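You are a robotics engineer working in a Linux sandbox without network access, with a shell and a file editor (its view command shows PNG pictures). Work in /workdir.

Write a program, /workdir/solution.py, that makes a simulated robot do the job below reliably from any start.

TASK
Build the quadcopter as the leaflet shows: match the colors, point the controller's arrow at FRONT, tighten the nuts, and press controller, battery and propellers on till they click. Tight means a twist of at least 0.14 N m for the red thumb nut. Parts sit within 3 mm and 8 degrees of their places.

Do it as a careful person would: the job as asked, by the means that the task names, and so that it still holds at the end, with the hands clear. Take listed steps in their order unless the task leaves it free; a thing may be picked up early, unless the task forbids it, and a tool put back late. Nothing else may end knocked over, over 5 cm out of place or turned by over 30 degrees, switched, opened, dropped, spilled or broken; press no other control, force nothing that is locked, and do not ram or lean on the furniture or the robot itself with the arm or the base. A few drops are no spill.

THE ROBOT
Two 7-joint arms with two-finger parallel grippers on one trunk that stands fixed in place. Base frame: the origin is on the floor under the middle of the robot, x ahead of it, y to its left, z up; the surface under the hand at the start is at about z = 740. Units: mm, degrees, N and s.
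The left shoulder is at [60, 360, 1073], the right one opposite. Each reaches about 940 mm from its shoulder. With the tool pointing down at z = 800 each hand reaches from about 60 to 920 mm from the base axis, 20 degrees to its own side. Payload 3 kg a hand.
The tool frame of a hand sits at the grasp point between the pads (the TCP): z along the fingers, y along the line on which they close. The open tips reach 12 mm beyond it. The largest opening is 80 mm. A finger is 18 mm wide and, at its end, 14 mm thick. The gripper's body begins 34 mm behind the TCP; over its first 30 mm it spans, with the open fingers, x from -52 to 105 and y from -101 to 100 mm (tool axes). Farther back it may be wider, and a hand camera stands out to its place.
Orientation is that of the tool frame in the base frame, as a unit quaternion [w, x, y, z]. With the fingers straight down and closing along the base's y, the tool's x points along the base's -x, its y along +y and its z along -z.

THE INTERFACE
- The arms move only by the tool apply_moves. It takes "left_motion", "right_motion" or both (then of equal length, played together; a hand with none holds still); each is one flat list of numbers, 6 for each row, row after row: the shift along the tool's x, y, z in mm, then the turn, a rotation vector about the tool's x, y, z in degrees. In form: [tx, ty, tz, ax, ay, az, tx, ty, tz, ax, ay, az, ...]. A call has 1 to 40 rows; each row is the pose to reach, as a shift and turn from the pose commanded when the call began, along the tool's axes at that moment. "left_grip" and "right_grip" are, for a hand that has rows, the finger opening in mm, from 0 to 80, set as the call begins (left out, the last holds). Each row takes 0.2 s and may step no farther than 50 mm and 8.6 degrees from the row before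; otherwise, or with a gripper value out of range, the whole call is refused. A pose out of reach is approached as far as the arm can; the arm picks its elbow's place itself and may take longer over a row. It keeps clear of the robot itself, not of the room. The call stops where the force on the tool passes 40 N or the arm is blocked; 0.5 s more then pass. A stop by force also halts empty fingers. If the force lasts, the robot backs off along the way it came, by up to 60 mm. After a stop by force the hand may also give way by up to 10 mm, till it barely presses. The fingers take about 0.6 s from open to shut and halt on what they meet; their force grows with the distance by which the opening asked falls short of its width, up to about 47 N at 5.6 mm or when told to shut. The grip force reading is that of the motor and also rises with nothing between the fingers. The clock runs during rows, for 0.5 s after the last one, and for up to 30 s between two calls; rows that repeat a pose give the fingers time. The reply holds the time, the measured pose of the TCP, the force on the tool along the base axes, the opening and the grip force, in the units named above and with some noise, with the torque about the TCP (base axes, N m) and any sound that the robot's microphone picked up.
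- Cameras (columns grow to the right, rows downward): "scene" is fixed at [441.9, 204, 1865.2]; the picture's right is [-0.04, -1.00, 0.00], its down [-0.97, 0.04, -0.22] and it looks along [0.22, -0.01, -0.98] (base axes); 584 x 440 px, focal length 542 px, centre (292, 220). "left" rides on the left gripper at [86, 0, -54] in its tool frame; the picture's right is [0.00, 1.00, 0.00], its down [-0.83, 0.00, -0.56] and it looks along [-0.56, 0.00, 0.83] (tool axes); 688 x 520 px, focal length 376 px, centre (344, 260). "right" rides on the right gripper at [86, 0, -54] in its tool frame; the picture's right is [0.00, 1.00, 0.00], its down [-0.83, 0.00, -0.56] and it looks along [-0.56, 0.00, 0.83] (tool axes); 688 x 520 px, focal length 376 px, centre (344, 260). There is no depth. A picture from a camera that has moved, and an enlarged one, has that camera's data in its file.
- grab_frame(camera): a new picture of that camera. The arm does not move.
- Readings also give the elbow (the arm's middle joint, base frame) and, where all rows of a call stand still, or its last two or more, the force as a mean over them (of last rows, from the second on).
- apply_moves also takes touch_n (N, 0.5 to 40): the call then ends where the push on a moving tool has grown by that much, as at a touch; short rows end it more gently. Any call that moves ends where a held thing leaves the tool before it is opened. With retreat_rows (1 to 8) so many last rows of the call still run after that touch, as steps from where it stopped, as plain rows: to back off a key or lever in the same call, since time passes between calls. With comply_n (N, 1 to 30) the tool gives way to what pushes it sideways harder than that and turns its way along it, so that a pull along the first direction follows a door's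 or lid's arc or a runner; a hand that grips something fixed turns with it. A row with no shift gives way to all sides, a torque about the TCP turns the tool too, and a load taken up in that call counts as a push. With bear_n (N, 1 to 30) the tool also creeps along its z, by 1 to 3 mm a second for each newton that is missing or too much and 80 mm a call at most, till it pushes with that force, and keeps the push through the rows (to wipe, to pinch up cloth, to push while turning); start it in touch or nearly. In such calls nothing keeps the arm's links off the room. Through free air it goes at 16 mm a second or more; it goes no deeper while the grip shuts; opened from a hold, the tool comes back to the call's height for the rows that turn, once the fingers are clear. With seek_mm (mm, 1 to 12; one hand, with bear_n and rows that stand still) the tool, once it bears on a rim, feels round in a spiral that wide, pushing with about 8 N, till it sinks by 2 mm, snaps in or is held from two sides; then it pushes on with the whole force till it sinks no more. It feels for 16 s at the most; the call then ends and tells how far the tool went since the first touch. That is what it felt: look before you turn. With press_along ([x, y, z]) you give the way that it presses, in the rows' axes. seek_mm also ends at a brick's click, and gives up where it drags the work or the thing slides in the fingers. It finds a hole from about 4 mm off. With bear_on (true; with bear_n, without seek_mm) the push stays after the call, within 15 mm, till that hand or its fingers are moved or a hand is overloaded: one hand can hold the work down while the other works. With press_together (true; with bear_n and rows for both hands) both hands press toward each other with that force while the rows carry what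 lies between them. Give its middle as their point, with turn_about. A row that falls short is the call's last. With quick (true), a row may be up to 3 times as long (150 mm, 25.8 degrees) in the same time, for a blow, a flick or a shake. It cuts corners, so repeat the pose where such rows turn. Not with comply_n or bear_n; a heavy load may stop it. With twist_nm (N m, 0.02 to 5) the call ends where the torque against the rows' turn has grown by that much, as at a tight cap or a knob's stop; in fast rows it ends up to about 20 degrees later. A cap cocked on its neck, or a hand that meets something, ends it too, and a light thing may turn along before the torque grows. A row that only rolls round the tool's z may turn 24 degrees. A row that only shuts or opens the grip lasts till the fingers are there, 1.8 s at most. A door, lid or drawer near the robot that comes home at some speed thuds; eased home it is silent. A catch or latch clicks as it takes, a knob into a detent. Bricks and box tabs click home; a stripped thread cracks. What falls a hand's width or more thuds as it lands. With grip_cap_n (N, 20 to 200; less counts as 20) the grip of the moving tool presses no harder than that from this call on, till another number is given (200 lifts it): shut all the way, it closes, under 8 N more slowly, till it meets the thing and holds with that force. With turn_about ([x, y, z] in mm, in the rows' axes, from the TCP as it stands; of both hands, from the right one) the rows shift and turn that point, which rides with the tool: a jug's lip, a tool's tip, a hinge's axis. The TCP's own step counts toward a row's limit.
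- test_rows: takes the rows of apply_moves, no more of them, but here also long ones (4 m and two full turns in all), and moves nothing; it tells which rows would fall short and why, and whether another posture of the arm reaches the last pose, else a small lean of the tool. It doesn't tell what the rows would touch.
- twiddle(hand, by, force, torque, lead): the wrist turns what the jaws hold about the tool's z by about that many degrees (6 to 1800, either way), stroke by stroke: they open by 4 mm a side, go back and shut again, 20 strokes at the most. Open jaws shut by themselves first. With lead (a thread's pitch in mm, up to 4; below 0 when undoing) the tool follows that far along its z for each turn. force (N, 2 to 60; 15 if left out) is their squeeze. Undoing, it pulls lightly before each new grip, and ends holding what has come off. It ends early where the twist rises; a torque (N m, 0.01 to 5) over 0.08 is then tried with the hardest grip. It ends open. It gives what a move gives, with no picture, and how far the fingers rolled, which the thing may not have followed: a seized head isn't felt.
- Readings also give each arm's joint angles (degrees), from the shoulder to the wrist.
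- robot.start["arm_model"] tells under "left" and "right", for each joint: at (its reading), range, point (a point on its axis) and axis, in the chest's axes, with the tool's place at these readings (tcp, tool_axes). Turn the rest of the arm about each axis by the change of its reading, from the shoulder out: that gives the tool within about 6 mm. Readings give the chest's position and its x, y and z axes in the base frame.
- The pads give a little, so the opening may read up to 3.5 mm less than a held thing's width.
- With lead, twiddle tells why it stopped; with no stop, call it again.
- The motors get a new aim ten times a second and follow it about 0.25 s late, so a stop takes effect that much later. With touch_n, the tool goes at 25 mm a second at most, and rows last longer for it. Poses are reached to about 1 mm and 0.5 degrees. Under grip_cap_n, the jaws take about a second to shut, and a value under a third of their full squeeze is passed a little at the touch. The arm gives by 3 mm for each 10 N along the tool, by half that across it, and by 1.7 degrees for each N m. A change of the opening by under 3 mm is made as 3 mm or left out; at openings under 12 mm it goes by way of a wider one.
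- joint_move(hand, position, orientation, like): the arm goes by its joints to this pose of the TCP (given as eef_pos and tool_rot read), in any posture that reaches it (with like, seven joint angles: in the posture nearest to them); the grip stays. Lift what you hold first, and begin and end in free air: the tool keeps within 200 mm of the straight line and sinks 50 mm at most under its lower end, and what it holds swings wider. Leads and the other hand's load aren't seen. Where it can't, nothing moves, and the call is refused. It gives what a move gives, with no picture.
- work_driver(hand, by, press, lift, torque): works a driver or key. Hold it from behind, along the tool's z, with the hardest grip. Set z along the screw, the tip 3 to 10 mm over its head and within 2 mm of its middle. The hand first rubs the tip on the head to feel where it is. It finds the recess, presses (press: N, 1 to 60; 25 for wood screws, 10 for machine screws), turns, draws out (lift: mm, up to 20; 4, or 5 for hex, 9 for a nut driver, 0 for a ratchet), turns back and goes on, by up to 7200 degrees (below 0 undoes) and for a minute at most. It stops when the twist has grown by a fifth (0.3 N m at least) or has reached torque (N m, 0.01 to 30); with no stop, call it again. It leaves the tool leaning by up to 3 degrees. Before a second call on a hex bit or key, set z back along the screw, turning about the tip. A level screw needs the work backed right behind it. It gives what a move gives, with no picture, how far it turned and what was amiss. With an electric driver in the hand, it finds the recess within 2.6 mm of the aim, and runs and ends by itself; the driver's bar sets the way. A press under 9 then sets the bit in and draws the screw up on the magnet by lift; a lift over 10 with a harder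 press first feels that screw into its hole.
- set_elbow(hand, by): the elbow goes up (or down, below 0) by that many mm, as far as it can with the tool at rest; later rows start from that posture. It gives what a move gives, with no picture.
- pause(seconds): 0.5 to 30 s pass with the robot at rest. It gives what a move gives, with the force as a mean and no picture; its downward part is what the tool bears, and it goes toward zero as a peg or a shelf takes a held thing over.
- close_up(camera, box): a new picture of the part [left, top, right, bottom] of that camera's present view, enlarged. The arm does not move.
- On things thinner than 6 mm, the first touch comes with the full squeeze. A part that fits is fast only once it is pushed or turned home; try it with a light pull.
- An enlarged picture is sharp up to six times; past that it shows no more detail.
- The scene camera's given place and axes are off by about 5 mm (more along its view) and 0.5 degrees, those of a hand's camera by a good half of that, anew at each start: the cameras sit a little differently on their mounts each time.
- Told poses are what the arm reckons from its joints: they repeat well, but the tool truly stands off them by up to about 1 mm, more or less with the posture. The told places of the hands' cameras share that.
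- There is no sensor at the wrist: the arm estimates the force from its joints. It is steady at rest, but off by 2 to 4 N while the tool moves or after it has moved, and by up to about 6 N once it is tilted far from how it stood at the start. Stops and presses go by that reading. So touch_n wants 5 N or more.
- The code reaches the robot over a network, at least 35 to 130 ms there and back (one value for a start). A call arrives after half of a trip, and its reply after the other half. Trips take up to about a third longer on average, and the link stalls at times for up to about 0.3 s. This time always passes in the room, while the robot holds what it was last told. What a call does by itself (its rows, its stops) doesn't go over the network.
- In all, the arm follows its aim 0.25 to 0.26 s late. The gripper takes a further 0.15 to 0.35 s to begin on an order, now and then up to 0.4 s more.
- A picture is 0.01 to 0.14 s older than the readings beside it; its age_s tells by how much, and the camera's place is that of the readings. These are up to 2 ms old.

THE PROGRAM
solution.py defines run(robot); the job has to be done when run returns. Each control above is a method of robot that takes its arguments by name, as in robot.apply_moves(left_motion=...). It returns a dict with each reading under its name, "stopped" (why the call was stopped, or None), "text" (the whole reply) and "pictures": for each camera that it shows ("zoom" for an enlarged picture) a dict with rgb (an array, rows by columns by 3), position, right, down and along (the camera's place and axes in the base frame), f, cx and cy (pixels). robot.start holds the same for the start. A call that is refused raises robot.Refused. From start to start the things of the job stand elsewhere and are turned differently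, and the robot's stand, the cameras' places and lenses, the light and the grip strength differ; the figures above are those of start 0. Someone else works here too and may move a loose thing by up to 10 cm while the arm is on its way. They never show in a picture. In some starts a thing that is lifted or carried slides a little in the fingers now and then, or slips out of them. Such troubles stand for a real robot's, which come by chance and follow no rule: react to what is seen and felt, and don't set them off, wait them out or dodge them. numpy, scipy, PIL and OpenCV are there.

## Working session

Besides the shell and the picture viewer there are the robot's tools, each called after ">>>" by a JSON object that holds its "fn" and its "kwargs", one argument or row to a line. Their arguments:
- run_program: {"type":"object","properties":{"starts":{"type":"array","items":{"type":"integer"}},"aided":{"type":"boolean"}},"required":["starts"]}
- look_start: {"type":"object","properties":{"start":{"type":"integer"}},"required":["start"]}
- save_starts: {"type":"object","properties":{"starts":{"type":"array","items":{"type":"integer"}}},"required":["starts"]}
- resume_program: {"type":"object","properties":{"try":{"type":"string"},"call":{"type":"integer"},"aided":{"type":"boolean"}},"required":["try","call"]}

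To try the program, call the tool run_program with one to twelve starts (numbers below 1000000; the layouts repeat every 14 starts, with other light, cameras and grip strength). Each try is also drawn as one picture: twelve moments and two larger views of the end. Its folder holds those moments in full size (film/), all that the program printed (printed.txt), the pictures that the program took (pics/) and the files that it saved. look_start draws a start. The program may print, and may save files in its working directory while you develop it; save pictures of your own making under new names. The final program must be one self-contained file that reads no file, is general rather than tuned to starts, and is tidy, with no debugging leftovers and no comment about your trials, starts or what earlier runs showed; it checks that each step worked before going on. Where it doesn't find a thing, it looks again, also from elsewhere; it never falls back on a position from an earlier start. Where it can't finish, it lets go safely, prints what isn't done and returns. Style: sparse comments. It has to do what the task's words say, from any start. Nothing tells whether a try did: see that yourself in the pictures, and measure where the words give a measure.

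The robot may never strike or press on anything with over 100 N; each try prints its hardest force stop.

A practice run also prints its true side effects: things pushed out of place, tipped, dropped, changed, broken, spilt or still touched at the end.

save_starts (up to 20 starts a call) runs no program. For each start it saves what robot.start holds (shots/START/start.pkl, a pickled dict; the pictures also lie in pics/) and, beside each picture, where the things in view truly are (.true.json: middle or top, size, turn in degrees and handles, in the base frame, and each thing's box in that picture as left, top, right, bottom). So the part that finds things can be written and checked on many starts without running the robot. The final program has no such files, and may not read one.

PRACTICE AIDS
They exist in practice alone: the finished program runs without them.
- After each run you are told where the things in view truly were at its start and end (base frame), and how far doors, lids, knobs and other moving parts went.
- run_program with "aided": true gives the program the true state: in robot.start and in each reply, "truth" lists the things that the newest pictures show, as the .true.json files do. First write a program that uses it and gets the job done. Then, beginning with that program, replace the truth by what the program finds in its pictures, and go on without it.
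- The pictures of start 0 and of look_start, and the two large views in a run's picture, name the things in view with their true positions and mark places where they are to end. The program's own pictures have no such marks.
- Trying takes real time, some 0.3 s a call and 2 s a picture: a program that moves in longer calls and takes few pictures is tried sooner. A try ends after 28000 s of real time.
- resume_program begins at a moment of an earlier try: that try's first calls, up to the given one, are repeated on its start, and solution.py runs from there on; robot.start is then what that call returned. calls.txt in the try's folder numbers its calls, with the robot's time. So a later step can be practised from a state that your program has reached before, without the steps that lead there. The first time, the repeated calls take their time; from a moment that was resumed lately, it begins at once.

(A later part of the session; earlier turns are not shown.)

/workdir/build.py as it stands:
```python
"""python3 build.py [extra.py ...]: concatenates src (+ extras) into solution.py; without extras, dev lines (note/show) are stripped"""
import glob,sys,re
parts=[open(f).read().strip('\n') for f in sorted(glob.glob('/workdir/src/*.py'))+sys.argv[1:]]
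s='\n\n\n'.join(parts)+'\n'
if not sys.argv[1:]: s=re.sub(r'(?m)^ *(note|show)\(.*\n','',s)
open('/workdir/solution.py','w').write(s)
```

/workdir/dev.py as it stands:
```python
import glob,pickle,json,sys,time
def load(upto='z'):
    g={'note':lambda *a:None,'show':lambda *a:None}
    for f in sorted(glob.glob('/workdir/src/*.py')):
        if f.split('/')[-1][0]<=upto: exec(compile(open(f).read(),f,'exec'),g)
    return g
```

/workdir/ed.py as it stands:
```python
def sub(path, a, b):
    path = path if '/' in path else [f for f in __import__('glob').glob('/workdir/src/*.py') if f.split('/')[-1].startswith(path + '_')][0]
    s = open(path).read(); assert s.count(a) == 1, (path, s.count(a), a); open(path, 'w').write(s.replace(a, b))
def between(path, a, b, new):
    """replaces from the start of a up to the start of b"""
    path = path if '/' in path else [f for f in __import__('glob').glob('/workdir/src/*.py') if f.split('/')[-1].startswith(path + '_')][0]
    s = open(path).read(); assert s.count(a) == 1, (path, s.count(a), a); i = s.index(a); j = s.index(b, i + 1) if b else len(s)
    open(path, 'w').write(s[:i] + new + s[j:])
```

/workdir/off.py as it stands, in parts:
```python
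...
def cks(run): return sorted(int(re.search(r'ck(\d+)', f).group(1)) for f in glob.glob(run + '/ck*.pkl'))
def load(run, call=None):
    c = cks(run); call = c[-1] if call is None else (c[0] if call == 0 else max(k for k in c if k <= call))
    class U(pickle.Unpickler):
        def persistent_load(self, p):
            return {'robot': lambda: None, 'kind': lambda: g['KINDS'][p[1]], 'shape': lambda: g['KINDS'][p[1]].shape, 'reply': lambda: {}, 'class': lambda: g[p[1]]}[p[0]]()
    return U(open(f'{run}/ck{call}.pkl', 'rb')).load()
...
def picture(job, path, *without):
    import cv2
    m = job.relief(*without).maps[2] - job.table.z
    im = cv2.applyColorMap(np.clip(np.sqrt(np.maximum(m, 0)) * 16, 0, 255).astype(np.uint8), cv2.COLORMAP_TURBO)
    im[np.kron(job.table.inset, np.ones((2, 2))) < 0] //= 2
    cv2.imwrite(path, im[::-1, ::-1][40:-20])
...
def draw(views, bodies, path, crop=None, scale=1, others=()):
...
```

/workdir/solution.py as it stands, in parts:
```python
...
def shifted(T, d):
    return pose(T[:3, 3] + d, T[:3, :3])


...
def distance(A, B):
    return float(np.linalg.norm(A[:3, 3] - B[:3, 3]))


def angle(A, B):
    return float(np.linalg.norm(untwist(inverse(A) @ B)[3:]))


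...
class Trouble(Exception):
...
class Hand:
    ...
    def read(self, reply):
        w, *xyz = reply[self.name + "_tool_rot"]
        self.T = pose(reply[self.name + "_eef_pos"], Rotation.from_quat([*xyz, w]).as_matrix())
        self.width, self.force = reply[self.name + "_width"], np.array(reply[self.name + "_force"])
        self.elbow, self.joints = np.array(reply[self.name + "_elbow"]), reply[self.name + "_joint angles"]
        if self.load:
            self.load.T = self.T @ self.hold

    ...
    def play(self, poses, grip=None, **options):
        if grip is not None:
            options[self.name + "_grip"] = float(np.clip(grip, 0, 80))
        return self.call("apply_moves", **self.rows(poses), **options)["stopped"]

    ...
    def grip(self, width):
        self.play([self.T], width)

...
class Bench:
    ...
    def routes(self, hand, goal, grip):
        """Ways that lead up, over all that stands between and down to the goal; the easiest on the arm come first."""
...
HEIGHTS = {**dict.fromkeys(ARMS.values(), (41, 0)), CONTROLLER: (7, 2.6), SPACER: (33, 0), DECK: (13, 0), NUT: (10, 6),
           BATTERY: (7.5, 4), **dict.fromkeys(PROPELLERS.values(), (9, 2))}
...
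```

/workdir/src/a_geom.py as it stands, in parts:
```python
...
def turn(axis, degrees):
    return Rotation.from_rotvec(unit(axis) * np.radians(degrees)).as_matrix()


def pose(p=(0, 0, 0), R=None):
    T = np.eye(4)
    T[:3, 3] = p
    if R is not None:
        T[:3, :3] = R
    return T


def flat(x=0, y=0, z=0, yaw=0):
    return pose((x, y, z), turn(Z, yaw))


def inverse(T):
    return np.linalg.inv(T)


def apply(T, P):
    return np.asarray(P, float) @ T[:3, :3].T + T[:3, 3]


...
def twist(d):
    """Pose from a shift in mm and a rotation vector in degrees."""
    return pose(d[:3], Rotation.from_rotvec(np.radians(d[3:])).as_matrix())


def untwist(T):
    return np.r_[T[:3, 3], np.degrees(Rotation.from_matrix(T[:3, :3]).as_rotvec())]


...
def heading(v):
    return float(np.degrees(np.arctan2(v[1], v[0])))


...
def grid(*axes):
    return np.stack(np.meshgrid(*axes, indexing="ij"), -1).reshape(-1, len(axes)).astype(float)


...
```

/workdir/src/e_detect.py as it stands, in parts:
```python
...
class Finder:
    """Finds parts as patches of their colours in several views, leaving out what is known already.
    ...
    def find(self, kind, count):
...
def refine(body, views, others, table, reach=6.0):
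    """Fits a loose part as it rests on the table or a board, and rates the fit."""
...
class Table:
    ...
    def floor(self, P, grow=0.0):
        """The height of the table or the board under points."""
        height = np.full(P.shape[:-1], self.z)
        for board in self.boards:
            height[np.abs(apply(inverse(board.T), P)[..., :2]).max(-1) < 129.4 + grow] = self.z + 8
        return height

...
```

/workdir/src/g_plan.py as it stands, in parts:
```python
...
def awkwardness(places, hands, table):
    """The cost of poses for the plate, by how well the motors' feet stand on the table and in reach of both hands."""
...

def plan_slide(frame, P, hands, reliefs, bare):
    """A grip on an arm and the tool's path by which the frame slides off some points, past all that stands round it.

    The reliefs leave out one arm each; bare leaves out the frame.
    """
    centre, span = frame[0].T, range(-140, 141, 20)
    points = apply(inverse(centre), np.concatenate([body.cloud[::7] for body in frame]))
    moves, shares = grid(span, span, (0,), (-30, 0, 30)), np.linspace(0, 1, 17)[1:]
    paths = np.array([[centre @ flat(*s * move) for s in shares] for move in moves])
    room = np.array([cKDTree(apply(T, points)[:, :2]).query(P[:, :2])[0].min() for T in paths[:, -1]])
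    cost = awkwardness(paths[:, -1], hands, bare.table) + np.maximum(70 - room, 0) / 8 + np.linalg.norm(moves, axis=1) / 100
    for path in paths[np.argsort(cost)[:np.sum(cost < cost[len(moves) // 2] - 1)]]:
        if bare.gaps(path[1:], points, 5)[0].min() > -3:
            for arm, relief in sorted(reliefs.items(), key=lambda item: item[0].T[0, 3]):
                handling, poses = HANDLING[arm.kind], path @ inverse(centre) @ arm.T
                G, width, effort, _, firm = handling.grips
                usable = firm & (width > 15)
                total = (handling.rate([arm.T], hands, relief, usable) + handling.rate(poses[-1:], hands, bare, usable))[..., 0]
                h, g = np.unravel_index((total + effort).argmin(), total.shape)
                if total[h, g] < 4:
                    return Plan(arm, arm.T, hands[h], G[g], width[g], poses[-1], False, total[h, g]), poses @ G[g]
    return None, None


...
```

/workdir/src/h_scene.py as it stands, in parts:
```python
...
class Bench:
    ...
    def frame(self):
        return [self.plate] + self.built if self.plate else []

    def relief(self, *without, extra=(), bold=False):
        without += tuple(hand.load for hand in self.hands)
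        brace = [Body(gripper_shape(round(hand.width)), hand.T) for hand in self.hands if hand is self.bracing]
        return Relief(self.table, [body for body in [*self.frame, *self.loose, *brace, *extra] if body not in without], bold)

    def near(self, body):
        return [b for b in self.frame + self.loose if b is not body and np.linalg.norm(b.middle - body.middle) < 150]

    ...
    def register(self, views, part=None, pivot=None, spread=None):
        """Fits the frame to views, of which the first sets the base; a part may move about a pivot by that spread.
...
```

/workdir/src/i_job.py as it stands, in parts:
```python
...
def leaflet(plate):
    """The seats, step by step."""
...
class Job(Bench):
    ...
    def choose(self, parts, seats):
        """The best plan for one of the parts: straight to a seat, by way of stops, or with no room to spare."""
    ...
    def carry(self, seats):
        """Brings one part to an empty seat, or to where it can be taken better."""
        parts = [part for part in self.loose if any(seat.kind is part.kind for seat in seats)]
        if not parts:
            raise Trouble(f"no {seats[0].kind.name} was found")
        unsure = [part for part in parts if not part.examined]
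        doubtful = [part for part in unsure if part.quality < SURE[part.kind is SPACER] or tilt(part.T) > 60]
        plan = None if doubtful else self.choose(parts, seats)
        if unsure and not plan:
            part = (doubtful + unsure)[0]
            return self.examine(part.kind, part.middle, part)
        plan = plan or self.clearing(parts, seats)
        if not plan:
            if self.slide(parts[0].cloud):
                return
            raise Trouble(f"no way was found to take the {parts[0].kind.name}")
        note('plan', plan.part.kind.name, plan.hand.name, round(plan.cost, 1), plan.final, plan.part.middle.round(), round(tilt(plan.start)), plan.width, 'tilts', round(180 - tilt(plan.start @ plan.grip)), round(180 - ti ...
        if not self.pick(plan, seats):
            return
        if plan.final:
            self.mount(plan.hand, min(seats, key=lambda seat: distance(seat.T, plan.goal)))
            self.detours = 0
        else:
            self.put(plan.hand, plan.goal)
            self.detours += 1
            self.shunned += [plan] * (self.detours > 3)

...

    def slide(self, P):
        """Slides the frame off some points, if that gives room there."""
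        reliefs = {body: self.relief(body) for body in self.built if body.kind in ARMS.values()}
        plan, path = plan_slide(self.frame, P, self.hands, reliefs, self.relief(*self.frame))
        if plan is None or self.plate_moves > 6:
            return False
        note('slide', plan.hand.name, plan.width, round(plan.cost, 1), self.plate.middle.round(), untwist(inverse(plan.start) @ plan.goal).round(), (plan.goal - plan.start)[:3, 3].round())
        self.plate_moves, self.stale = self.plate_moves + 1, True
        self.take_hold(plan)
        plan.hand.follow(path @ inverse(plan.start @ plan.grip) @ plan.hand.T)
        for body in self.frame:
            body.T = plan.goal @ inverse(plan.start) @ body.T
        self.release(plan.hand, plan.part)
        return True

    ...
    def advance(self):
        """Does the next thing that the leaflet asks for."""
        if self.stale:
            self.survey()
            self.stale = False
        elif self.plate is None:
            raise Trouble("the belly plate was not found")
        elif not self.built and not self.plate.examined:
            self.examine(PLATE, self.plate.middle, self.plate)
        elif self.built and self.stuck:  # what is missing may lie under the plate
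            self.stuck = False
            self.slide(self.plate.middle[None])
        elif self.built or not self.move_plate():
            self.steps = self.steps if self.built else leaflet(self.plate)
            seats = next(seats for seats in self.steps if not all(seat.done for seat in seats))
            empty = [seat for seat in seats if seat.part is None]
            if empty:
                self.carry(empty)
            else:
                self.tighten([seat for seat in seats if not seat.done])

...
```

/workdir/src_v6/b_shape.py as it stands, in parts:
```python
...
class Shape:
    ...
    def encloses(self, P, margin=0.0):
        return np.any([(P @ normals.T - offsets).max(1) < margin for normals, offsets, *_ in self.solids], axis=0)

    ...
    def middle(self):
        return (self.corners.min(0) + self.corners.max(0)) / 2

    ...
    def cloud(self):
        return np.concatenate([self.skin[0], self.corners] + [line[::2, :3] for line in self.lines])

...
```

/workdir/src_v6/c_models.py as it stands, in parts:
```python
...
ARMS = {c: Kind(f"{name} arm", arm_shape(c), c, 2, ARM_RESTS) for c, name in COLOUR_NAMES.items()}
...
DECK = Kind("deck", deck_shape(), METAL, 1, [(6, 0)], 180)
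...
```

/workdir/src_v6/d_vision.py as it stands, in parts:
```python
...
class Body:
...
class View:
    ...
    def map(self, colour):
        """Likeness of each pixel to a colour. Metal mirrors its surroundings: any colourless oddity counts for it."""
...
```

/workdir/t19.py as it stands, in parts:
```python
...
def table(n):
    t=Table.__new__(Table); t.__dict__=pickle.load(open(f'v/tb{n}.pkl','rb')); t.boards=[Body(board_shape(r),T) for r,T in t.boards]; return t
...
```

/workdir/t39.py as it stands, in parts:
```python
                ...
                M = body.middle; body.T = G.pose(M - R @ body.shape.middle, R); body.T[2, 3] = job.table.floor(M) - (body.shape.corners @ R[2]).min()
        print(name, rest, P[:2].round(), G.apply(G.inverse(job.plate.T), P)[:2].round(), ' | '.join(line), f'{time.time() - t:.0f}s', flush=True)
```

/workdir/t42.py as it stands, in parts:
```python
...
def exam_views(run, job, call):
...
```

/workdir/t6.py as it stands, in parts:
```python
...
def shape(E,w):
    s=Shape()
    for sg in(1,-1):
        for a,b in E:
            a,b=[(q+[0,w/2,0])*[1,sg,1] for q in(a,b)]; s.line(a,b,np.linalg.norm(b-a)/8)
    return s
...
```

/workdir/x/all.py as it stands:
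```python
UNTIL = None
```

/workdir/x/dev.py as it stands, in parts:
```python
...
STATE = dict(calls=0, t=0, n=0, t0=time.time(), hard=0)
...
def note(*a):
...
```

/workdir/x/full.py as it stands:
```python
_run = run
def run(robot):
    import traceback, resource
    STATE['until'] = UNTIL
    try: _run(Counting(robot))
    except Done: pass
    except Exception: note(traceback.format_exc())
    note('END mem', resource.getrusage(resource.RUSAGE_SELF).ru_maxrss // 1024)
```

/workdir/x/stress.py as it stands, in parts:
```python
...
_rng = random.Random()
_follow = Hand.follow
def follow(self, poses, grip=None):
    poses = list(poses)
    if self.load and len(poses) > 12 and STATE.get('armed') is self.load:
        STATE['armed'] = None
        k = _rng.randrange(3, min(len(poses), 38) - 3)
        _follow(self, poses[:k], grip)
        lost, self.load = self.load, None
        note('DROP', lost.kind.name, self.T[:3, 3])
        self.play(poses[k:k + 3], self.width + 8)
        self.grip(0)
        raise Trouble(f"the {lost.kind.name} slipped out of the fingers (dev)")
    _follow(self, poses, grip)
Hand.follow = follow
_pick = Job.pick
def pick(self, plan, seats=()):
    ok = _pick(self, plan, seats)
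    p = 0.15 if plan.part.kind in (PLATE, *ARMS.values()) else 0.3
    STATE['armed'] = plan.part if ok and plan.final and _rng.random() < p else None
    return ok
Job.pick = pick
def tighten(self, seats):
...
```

```bash
cd /workdir && cat > t44.py <<'EOF'
"""t44.py RUN CALL KIND roll,pitch: part near the frame; slide planner"""
import off, sys, time, os, numpy as np
g = off.g; G = type('G', (), g)
run, call, name = sys.argv[1], int(sys.argv[2]), sys.argv[3].replace('_', ' ')
rng = np.random.default_rng(2)
roll, pitch = map(float, sys.argv[4].split(','))
for trial in range(int(os.environ.get('N', 6))):
    job = off.load(run, call); job.shunned = []; job.detours = 0
    part = next(b for b in job.loose if b.kind.name == name)
    seats = [s for ss in job.steps for s in ss if s.kind is part.kind and s.part is None]
    R = G.turn(G.Z, rng.uniform(0, 360)) @ G.turn(G.Y, pitch) @ G.turn(G.X, roll)
    for k in range(200):
        P = job.plate.T[:3, 3] * [1, 1, 0] + rng.uniform(20, 120) * G.turn(G.Z, rng.uniform(0, 360)) @ G.X
        T = G.pose(P - R @ part.shape.middle, R); T[2, 3] = job.table.floor(P) - (part.shape.corners @ R[2]).min()
        part.T = T
        if job.table.floor(P, 15) == job.table.z and not any(b.shape.encloses(G.apply(G.inverse(b.T), part.cloud), 1).any() for b in job.frame): break
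    line = []; t = time.time()
    for hop in range(3):
        plan = job.choose([part], seats)
        if plan: line.append(f"take {plan.hand.name[0]}{plan.cost:.0f} {plan.final}"); break
        reliefs = {b: job.relief(b) for b in job.built if b.kind in G.ARMS.values()}
        t1 = time.time()
        plan, path = G.plan_slide(job.frame, part.cloud, job.hands, reliefs, job.relief(*job.frame))
        if not plan: line.append('NOSLIDE'); break
        D = plan.goal @ G.inverse(plan.start); old = job.plate.T
        for b in job.frame: b.T = D @ b.T
        line.append(f"slide {plan.hand.name[0]} w{plan.width:.0f} c{plan.cost:.1f} {(job.plate.T - old)[:2, 3].round()} {G.heading(D[:, 0]):.0f} ({time.time() - t1:.0f}s)")
    print(name, P[:2].round(), ' | '.join(line), f'{time.time() - t:.0f}s', flush=True)
EOF
python3 - <<'EOF'
import off
for r in ['028_start79', '027_start58', '028_start83', '027_start64', '028_start80','028_start71', '027_start67']:
    for c in off.cks('runs/' + r)[-6:]:
        try: job = off.load('runs/' + r, c); print(r, c, len(job.built), job.plate.T[:2, 3].round(), end=' | ')
        except Exception as e: print(r, c, 'ERR', e, end=' | ')
    print()
EOF
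```

```text
028_start79 1040 17 [693.  -1.] | 028_start79 1070 18 [691.   0.] | 028_start79 1078 18 [691.   0.] | 028_start79 1097 18 [691.   0.] | 028_start79 1104 18 [691.   0.] | 028_start79 1123 18 [691.   0.] | 
027_start58 806 16 [691.  62.] | 027_start58 834 17 [691.  62.] | 027_start58 866 18 [690.  62.] | 027_start58 886 18 [690.  62.] | 027_start58 894 18 [690.  62.] | 027_start58 933 19 [691.  63.] | 
028_start83 607 14 [638.  18.] | 028_start83 613 14 [638.  18.] | 028_start83 682 14 [637.  12.] | 028_start83 689 14 [637.  12.] | 028_start83 761 14 [639.  14.] | 028_start83 767 14 [639.  14.] | 
027_start64 445 11 [683.  78.] | 027_start64 473 12 [681.  78.] | 027_start64 498 13 [682.  79.] | 027_start64 524 14 [683.  79.] | 027_start64 579 14 [683.  78.] | 027_start64 585 14 [683.  78.] | 
028_start80 326 6 [690. -17.] | 028_start80 353 7 [690. -17.] | 028_start80 380 8 [689. -17.] | 028_start80 418 9 [690. -17.] | 028_start80 450 10 [690. -17.] | 028_start80 475 11 [690. -18.] | 
028_start71 287 6 [640.   0.] | 028_start71 313 7 [640.   0.] | 028_start71 342 8 [640.   0.] | 028_start71 371 9 [640.  -0.] | 028_start71 403 10 [640.  -0.] | 028_start71 432 11 [639.   0.] | 
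027_start67 275 3 [691.  -0.] | 027_start67 282 3 [691.  -0.] | 027_start67 313 4 [690.  -1.] | 027_start67 360 5 [690.  -0.] | 027_start67 394 6 [691.  -1.] | 027_start67 426 7 [690.  -0.] | 
```

```bash
cd /workdir && (python3 t44.py runs/028_start80 353 spacer 90,0 > o1.txt 2>&1 &  python3 t44.py runs/028_start71 432 nut 0,0 > o2.txt 2>&1 & python3 t44.py runs/028_start79 1123 blue_propeller 0,0 > o3.txt 2>&1 & python3 t44.py runs/027_start67 394 spacer 0,0 > o4.txt 2>&1 & wait); tail -n 8 o1.txt o2.txt o3.txt o4.txt; nproc
```

```text
==> o1.txt <==
spacer [726.  69.] take l21 False 45s
spacer [735.  45.] slide r w28 c0.1 [-20. -80.] -0 (9s) | take l14 False 31s
spacer [614.  24.] take r17 False 19s
spacer [ 643. -123.] take r15 False 18s
spacer [746. -62.] NOSLIDE 3s
spacer [667. -80.] slide l w18 c0.2 [-20.  60.] -0 (1s) | take r16 False 21s

==> o2.txt <==
nut [674.  86.] take r5 True 37s
nut [684.  62.] slide r w28 c0.1 [   2. -100.] -0 (9s) | take r0 True 13s
nut [562.  41.] take l12 False 23s
nut [ 591. -106.] take r0 True 0s
nut [694. -45.] slide l w18 c0.1 [39. 61.] -0 (1s) | take r1 True 2s
nut [616. -63.] take r9 True 19s

==> o3.txt <==
blue propeller [687.  25.] NOSLIDE 4s
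blue propeller [660. -55.] slide r w28 c0.0 [ 5. 60.] -0 (11s) | NOSLIDE 14s
blue propeller [772. -17.] NOSLIDE 2s
blue propeller [714.  55.] slide r w28 c0.0 [  -8. -100.] -0 (2s) | take r2 True 2s
blue propeller [650.  89.] slide r w28 c0.0 [  -8. -100.] -0 (2s) | take r6 False 15s
blue propeller [668. -63.] NOSLIDE 2s

==> o4.txt <==
spacer [726.  85.] take l2 True 2s
spacer [735.  61.] slide r w18 c0.1 [ -0. -60.] -0 (11s) | take l1 True 17s
spacer [614.  39.] take l3 True 1s
spacer [ 643. -108.] take r1 True 1s
spacer [746. -46.] slide l w18 c0.1 [  0. 100.] -0 (1s) | take r1 True 8s
spacer [667. -64.] take r10 True 34s
2
```

```bash
cd /workdir && cat > t45.py <<'EOF'
import off, sys, numpy as np, cv2
g = off.g; G = type('G', (), g)
ims = []
for run, call, name, xy in [('runs/028_start79', 1123, 'blue propeller', (687, 25)), ('runs/028_start79', 1123, 'blue propeller', (772, -17)), ('runs/028_start80', 353, 'spacer', (746, -62))]:
    job = off.load(run, call); part = next(b for b in job.loose if b.kind.name == name)
    part.T = G.flat(*xy, job.table.z); P = part.cloud; frame = job.frame; bare = job.relief(*frame)
    centre, span = frame[0].T, range(-140, 141, 20)
    points = G.apply(G.inverse(centre), np.concatenate([body.cloud[::7] for body in frame]))
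    moves, shares = G.grid(span, span, (0,), (-30, 0, 30)), np.linspace(0, 1, 17)[1:]
    paths = np.array([[centre @ G.flat(*s * move) for s in shares] for move in moves])
    room = np.array([G.cKDTree(G.apply(T, points)[:, :2]).query(P[:, :2])[0].min() for T in paths[:, -1]])
    awk = G.awkwardness(paths[:, -1], job.hands, bare.table)
    gaps = np.array([bare.gaps(p[1:], points, 5)[0].min() for p in paths]); gaps2 = np.array([job.relief(part, *frame).gaps(p[1:], points, 5)[0].min() for p in paths[:1]])
    ok = gaps > -3
    print('null', room[337], awk[337], gaps[337], 'ok', ok.sum())
    for i in np.flatnonzero(ok)[np.argsort(-room[ok])][:6]: print((paths[i, -1] - centre)[:2, 3].round(), moves[i, 3], room[i].round(), awk[i].round(1))
    off.picture(job, 'v/r.png'); ims.append(cv2.imread('v/r.png')[120:400, 100:-100])
cv2.imwrite('v/a.png', np.vstack(ims))
EOF
python3 t45.py
```

```text
null 0.060507888549348264 2.5375337674873863 -6.803778572276087 ok 0
null 0.1843892651704416 2.5375337674873863 -0.44172568967144343 ok 180
[-150. -129.] 30.0 129.0 inf
[-149. -109.] 30.0 129.0 inf
[-132.  110.] -30.0 124.0 inf
[-134.   90.] -30.0 124.0 inf
[-147.  -89.] 30.0 111.0 inf
[-130. -130.] 30.0 109.0 inf
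null 0.09889236097521502 2.5845749281054107 -0.6501000037577569 ok 171
[-140.  100.] -30.0 149.0 inf
[-140.   80.] -30.0 145.0 inf
[-140.   60.] -30.0 137.0 inf
[-120.  100.] -30.0 129.0 inf
[-120.   80.] -30.0 125.0 inf
[-120.   60.] -30.0 124.0 inf
```

View /workdir/v/a.png

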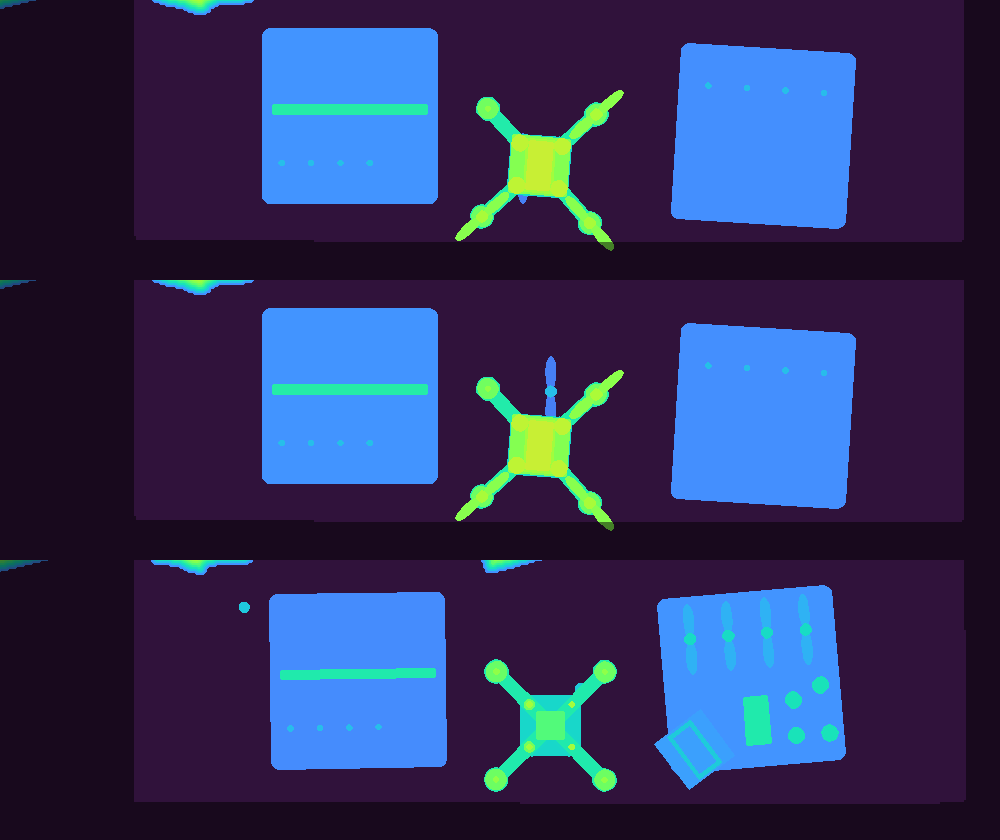

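```bash
cd /workdir && python3 - <<'EOF'
from ed import *
between('g', '''def plan_slide(frame, P, hands, reliefs, bare):''', '''    for path in paths[np.argsort(cost)''', '''def plan_slide(frame, P, hands, reliefs, bare):
    """A grip on an arm and the tool's path by which the frame slides off some points, past all that stands round it.

    The reliefs leave out one arm each; bare leaves out the frame and what lies at the points.
    """
    centre, span, tree = frame[0].T, range(-140, 141, 20), cKDTree(P[:, :2])
    points = apply(inverse(centre), np.concatenate([body.cloud[::7] for body in frame]))
    moves, shares = grid(span, span, (0,), range(-40, 41, 20)), np.linspace(0, 1, 17)[1:]
    paths = np.array([[centre @ flat(*s * move) for s in shares] for move in moves])

    def room(poses, points):
        return tree.query(np.concatenate([apply(T, points)[:, :2] for T in poses]))[0].min()

    cost = awkwardness(paths[:, -1], hands, bare.table) / 2 + np.linalg.norm(moves, axis=1) / 100
    cost += [max(70 - room(path[-1:], points[::3]), 0) / 8 + 3 * (room(path, points[points[:, 2] < 8]) < 3) for path in paths]
''')
between('i', '''    def slide(self, P):''', '''        if plan is None or self.plate_moves > 6:''', '''    def slide(self, part=None):
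        """Slides the frame off a loose part, or else off its own place, if that gives room there."""
        reliefs = {body: self.relief(body) for body in self.built if body.kind in ARMS.values()}
        P = part.cloud if part else self.plate.middle[None]
        plan, path = plan_slide(self.frame, P, self.hands, reliefs, self.relief(part, *self.frame))
''')
sub('i', 'self.slide(parts[0].cloud)', 'self.slide(parts[0])')
sub('i', 'self.slide(self.plate.middle[None])', 'self.slide()')
sub('t44.py' if False else './t44.py', 'job.relief(*job.frame))', 'job.relief(part, *job.frame))')
EOF
(python3 t44.py runs/028_start80 353 spacer 90,0 > o1.txt 2>&1 &  python3 t44.py runs/028_start79 1123 blue_propeller 0,0 > o3.txt 2>&1 & wait); tail -n 8 o1.txt o3.txt
```

```text
==> o1.txt <==
spacer [726.  69.] take l21 False 27s
spacer [735.  45.] slide r w28 c0.0 [ -0. -40.] -20 (8s) | take l15 False 30s
spacer [614.  24.] take r17 False 21s
spacer [ 643. -123.] take r15 False 19s
spacer [746. -62.] slide r w28 c0.0 [-20. -40.] -0 (1s) | take r21 False 44s
spacer [667. -80.] slide l w18 c0.2 [-20.  60.] -0 (1s) | take r16 False 22s

==> o3.txt <==
blue propeller [687.  25.] slide r w28 c0.0 [  -8. -100.] -0 (7s) | take l8 False 16s
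blue propeller [660. -55.] slide r w28 c0.0 [ 5. 60.] -0 (2s) | NOSLIDE 4s
blue propeller [772. -17.] NOSLIDE 2s
blue propeller [714.  55.] slide r w28 c0.0 [  -8. -100.] -0 (2s) | take r2 True 2s
blue propeller [650.  89.] slide r w28 c0.0 [ 15. -61.] 20 (2s) | take l3 True 2s
blue propeller [668. -63.] slide r w28 c0.0 [-15.  61.] -0 (2s) | take r18 False 11s
```

```bash
cd /workdir && python3 - <<'EOF'
from ed import *
between('g', '''def plan_slide(frame, P, hands, reliefs, bare):''', '''    for path in paths[np.argsort(cost)''', '''def plan_slide(frame, P, hands, reliefs, bare):
    """A grip on an arm and the tool's path by which the frame slides off a point, past all that stands round it.

    The reliefs leave out one arm each; bare leaves out the frame and what lies at the point.
    """
    centre, span = frame[0].T, range(-140, 141, 20)
    points = apply(inverse(centre), np.concatenate([body.cloud[::7] for body in frame]))
    moves, shares = grid(span, span, (0,), range(-40, 41, 20)), np.linspace(0, 1, 17)[1:]
    paths = np.array([[centre @ flat(*s * move) for s in shares] for move in moves])
    seen = (inverse(paths) @ np.r_[P, 1])[..., :2]
    room = cKDTree(points[:, :2]).query(seen[:, -1])[0]
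    brushed = cKDTree(points[points[:, 2] < 8, :2]).query(seen)[0].min(1) < 10
    cost = np.maximum(80 - room, 0) / 8 + 3 * brushed + np.linalg.norm(moves, axis=1) / 100
    cost += awkwardness(paths[:, -1], hands, bare.table) / 2
''')
sub('i', '''        P = part.cloud if part else self.plate.middle[None]
        plan, path = plan_slide(self.frame, P, self.hands,''', '''        plan, path = plan_slide(self.frame, (part or self.plate).middle, self.hands,''')
sub('./t44.py', 'part.cloud, job.hands', 'part.middle, job.hands')
EOF
(N=10 python3 t44.py runs/027_start58 933 blue_propeller 0,0 > o1.txt 2>&1 &  N=10 python3 t44.py runs/028_start79 1123 blue_propeller 0,0 > o3.txt 2>&1 & wait); tail -n 10 o1.txt o3.txt
```

```text
==> o1.txt <==
Traceback (most recent call last):
  File "/workdir/t44.py", line 9, in <module>
    part = next(b for b in job.loose if b.kind.name == name)
StopIteration

==> o3.txt <==
blue propeller [687.  25.] slide r w28 c0.0 [  -8. -100.] -0 (5s) | take l8 False 13s
blue propeller [660. -55.] slide r w28 c0.0 [-15.  61.] -0 (0s) | NOSLIDE 1s
blue propeller [772. -17.] NOSLIDE 0s
blue propeller [714.  55.] slide r w28 c0.0 [  -8. -100.] -0 (0s) | take r2 True 1s
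blue propeller [650.  89.] slide r w28 c0.0 [ -3. -40.] 20 (0s) | take l8 False 7s
blue propeller [668. -63.] slide r w28 c0.0 [-15.  61.] -0 (0s) | take r18 False 7s
blue propeller [700.  29.] slide r w28 c0.0 [  -8. -100.] -0 (0s) | take l7 False 7s
blue propeller [621.  47.] slide r w28 c0.0 [ 15. -61.] 40 (0s) | take r7 False 7s
blue propeller [742. -60.] slide r w28 c0.0 [ 3. 40.] 20 (0s) | take r11 False 7s
blue propeller [588.   1.] NOSLIDE 0s
```

```bash
cd /workdir && sed -i 's|cost += awkwardness(paths\[:, -1\], hands, bare.table) / 2|cost += awkwardness(paths[:, -1], hands, bare.table) / 4|' src/g_plan.py && cat > t46.py <<'EOF'
import off, t42, time, numpy as np
g = off.g; G = type('G', (), g)
run = 'runs/029_start104'
job = off.load(run, 82); views = t42.exam_views(run, job, 846)
steps = G.leaflet(job.plate)
job.built = [G.Body(s.kind.shape, s.T, s.kind) for ss in steps[:3] for s in ss]; job.loose = []
g['note'] = lambda *a: print(*a)
job.register(views)
t = time.time()
others = [G.Body(G.DECK.shape, job.plate.T @ G.twist([x, y, 65, 1, 0, a]), G.DECK) for x, y, a in G.grid(*[(-10, 0, 10)] * 3)]
print([round(G.refine(b, views, job.near(b), job.table, 12), 2) for b in others], time.time() - t)
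b = max(others, key=lambda b: b.quality); print(G.untwist(G.inverse(job.plate.T) @ b.T))
print([(x.middle, x.quality) for x in G.Finder(views, job.table, job.frame, G.DECK.colour).find(G.DECK, 1)])
off.draw(views, [b], 'v/a.png')
EOF
python3 t46.py
```

```text
follow 0 [ 1.6 -1.5 -1.2 -0.1  0.1 -1. ] 0.46
follow 1 [ 1.6 -1.6 -1.4 -0.2  0.1 -1. ] 0.48
follow 2 [ 1.6 -1.6 -1.4 -0.2  0.1 -1. ] 0.48
  reg [0.51, 0.51] [] [ 1.6 -1.6 -1.1 -0.1  0.  -1. ]
[np.float64(0.75), np.float64(0.75), np.float64(0.75), np.float64(0.75), np.float64(0.75), np.float64(0.75), np.float64(0.2), np.float64(0.3), np.float64(0.34), np.float64(0.37), np.float64(0.75), np.float64(0.75), np.float64(0.75), np.float64(0.75), np.float64(0.75), np.float64(0.32), np.float64(0.39), np.float64(0.34), np.float64(0.35), np.float64(0.75), np.float64(0.75), np.float64(0.75), np.float64(0.4), np.float64(0.75), np.float64(0.23), np.float64(0.32), np.float64(0.36)] 4.826086759567261
[ 0.87 -5.46 65.66  0.08  0.04  5.77]
    deck [739.  49. 746.] [(0, 0.2), (3, 0.13), (0, 0.18), (11, 0.19), (9, 0.12), (0, 0.21), (0, 0.21)]
    deck [745.  60. 746.] [(0, 0.21), (22, 0.14), (0, 0.14), (7, 0.15), (18, 0.15), (9, 0.15), (0, 0.21)]
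    deck [757.  66. 746.] [(0, 0.15), (24, 0.11), (0, 0.14), (24, 0.12), (17, 0.12), (0, 0.14), (0, 0.17)]
    deck [639. -12. 754.] [(0, 0.2), (19, 0.15), (0, 0.2), (20, 0.17), (10, 0.14), (15, 0.13), (0, 0.2)]
[]
```

```bash
cd /workdir && python3 - <<'EOF'
s = open('x/stress.py').read()
i, j = s.index('def follow('), s.index('Hand.follow = follow')
s = s[:i] + '''def follow(self, poses, grip=None):
    poses = list(poses)
    if self.load and STATE.get('armed') is self.load:
        k, STATE['rows'] = STATE['rows'], STATE['rows'] - len(poses)
        if STATE['rows'] < 0:
            STATE['armed'] = None
            if k: _follow(self, poses[:k], grip)
            lost, self.load = self.load, None
            note('DROP', lost.kind.name, self.T[:3, 3])
            self.play(poses[k:k + 3], self.width + 8)
            self.grip(0)
            raise Trouble(f"the {lost.kind.name} slipped out of the fingers (dev)")
    _follow(self, poses, grip)
''' + s[j:]
s = s.replace("    return ok\n", "    STATE['rows'] = _rng.randrange(1, 40)\n    return ok\n").replace('p = 0.15 if', 'p = 0.25 if')
open('x/stress.py', 'w').write(s)
EOF
python3 build.py x/dev.py x/stress.py x/full.py x/all.py && python3 -m pyflakes solution.py 2>/dev/null | head; cat > t47.py <<'EOF'
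import off, numpy as np
g = off.g; G = type('G', (), g)
for run, call in [('runs/028_start80', 100), ('runs/028_start80', 353), ('runs/028_start71', 432)]:
    job = off.load(run, call); job.shunned = []
    for h in job.hands: h.askew = False
    seats = next(ss for ss in job.steps if not all(s.done for s in ss)); seats = [s for s in seats if s.part is None]
    plan = job.choose([b for b in job.loose if any(s.kind is b.kind for s in seats)], seats)
    hand = plan.hand; hand.load, hand.hold = plan.part, G.inverse(plan.grip); hand.width = plan.width
    hand.T = G.shifted(plan.start @ plan.grip, 22 * G.Z); entry = G.HEIGHTS[plan.part.kind][0]
    goal = G.shifted(plan.goal @ plan.grip, (entry + 22) * G.Z)
    r = np.array(job.routes(hand, goal, None)[0])
    print(plan.part.kind.name, len(r), hand.T[:3, 3], goal[:3, 3], (r[:, 2, 3] - job.table.z).round(), max(G.distance(a, b) for a, b in zip(r, r[1:])), max(G.angle(a, b) for a, b in zip(r, r[1:])))
    hand.load = None
    r = np.array(job.routes(hand, goal, None)[0]); print(len(r), (r[:, 2, 3] - job.table.z).round(), max(G.distance(a, b) for a, b in zip(r, r[1:])), max(G.angle(a, b) for a, b in zip(r, r[1:])))
EOF
python3 t47.py
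```

```text
blue arm 23 [788.08 263.05 807.78] [740.93  36.28 841.14] [ 79.  81.  91.  94.  94.  94.  94.  94.  94.  94.  94.  94.  94.  94.  94. 101. 108. 108. 108. 108. 108. 108. 102.] 15.301181521273508 1.6731738267392557
10 [ 68.  73.  78.  83.  88.  93.  99. 102. 102. 102.] 35.10235345666434 5.019521451265209
spacer 39 [863.87 345.61 790.97] [721.57 -48.16 847.84] [ 52.  52.  52.  49.  49.  49.  49.  49.  49.  49.  49.  49.  49.  49.  49.  50.  60.  60.  60.  69.  79.  80.  89.  91.  91.  91.  91.  91.  95.  95.  95.  95.  95.  99. 109. 109. 109. 109. 109.] 15.338409301932572 0.6066942431430413
15 [ 52.  56.  61.  66.  71.  75.  80.  85.  90.  94.  99. 104. 109. 109. 109.] 35.21167505134041 1.8200814362311137
nut 38 [ 679.62 -402.49  792.96] [606.86  31.42 849.54] [ 53.  56.  65.  65.  65.  65.  65.  65.  62.  53.  50.  50.  50.  50.  50.  50.  50.  50.  50.  50.  50.  50.  50.  50.  60.  77.  77.  88.  97.  98.  98.  98.  97.  98. 109. 109. 109. 109.] 19.069041067185776 6.2502229010384465
37 [ 53.  55.  56.  58.  60.  61.  63.  65.  66.  68.  70.  71.  73.  75.  76.  78.  80.  81.  83.  85.  86.  88.  90.  91.  93.  95.  96.  98. 100. 101. 103. 105. 106. 108. 109. 109. 109.] 13.046914266965388 6.2502229010384465
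```

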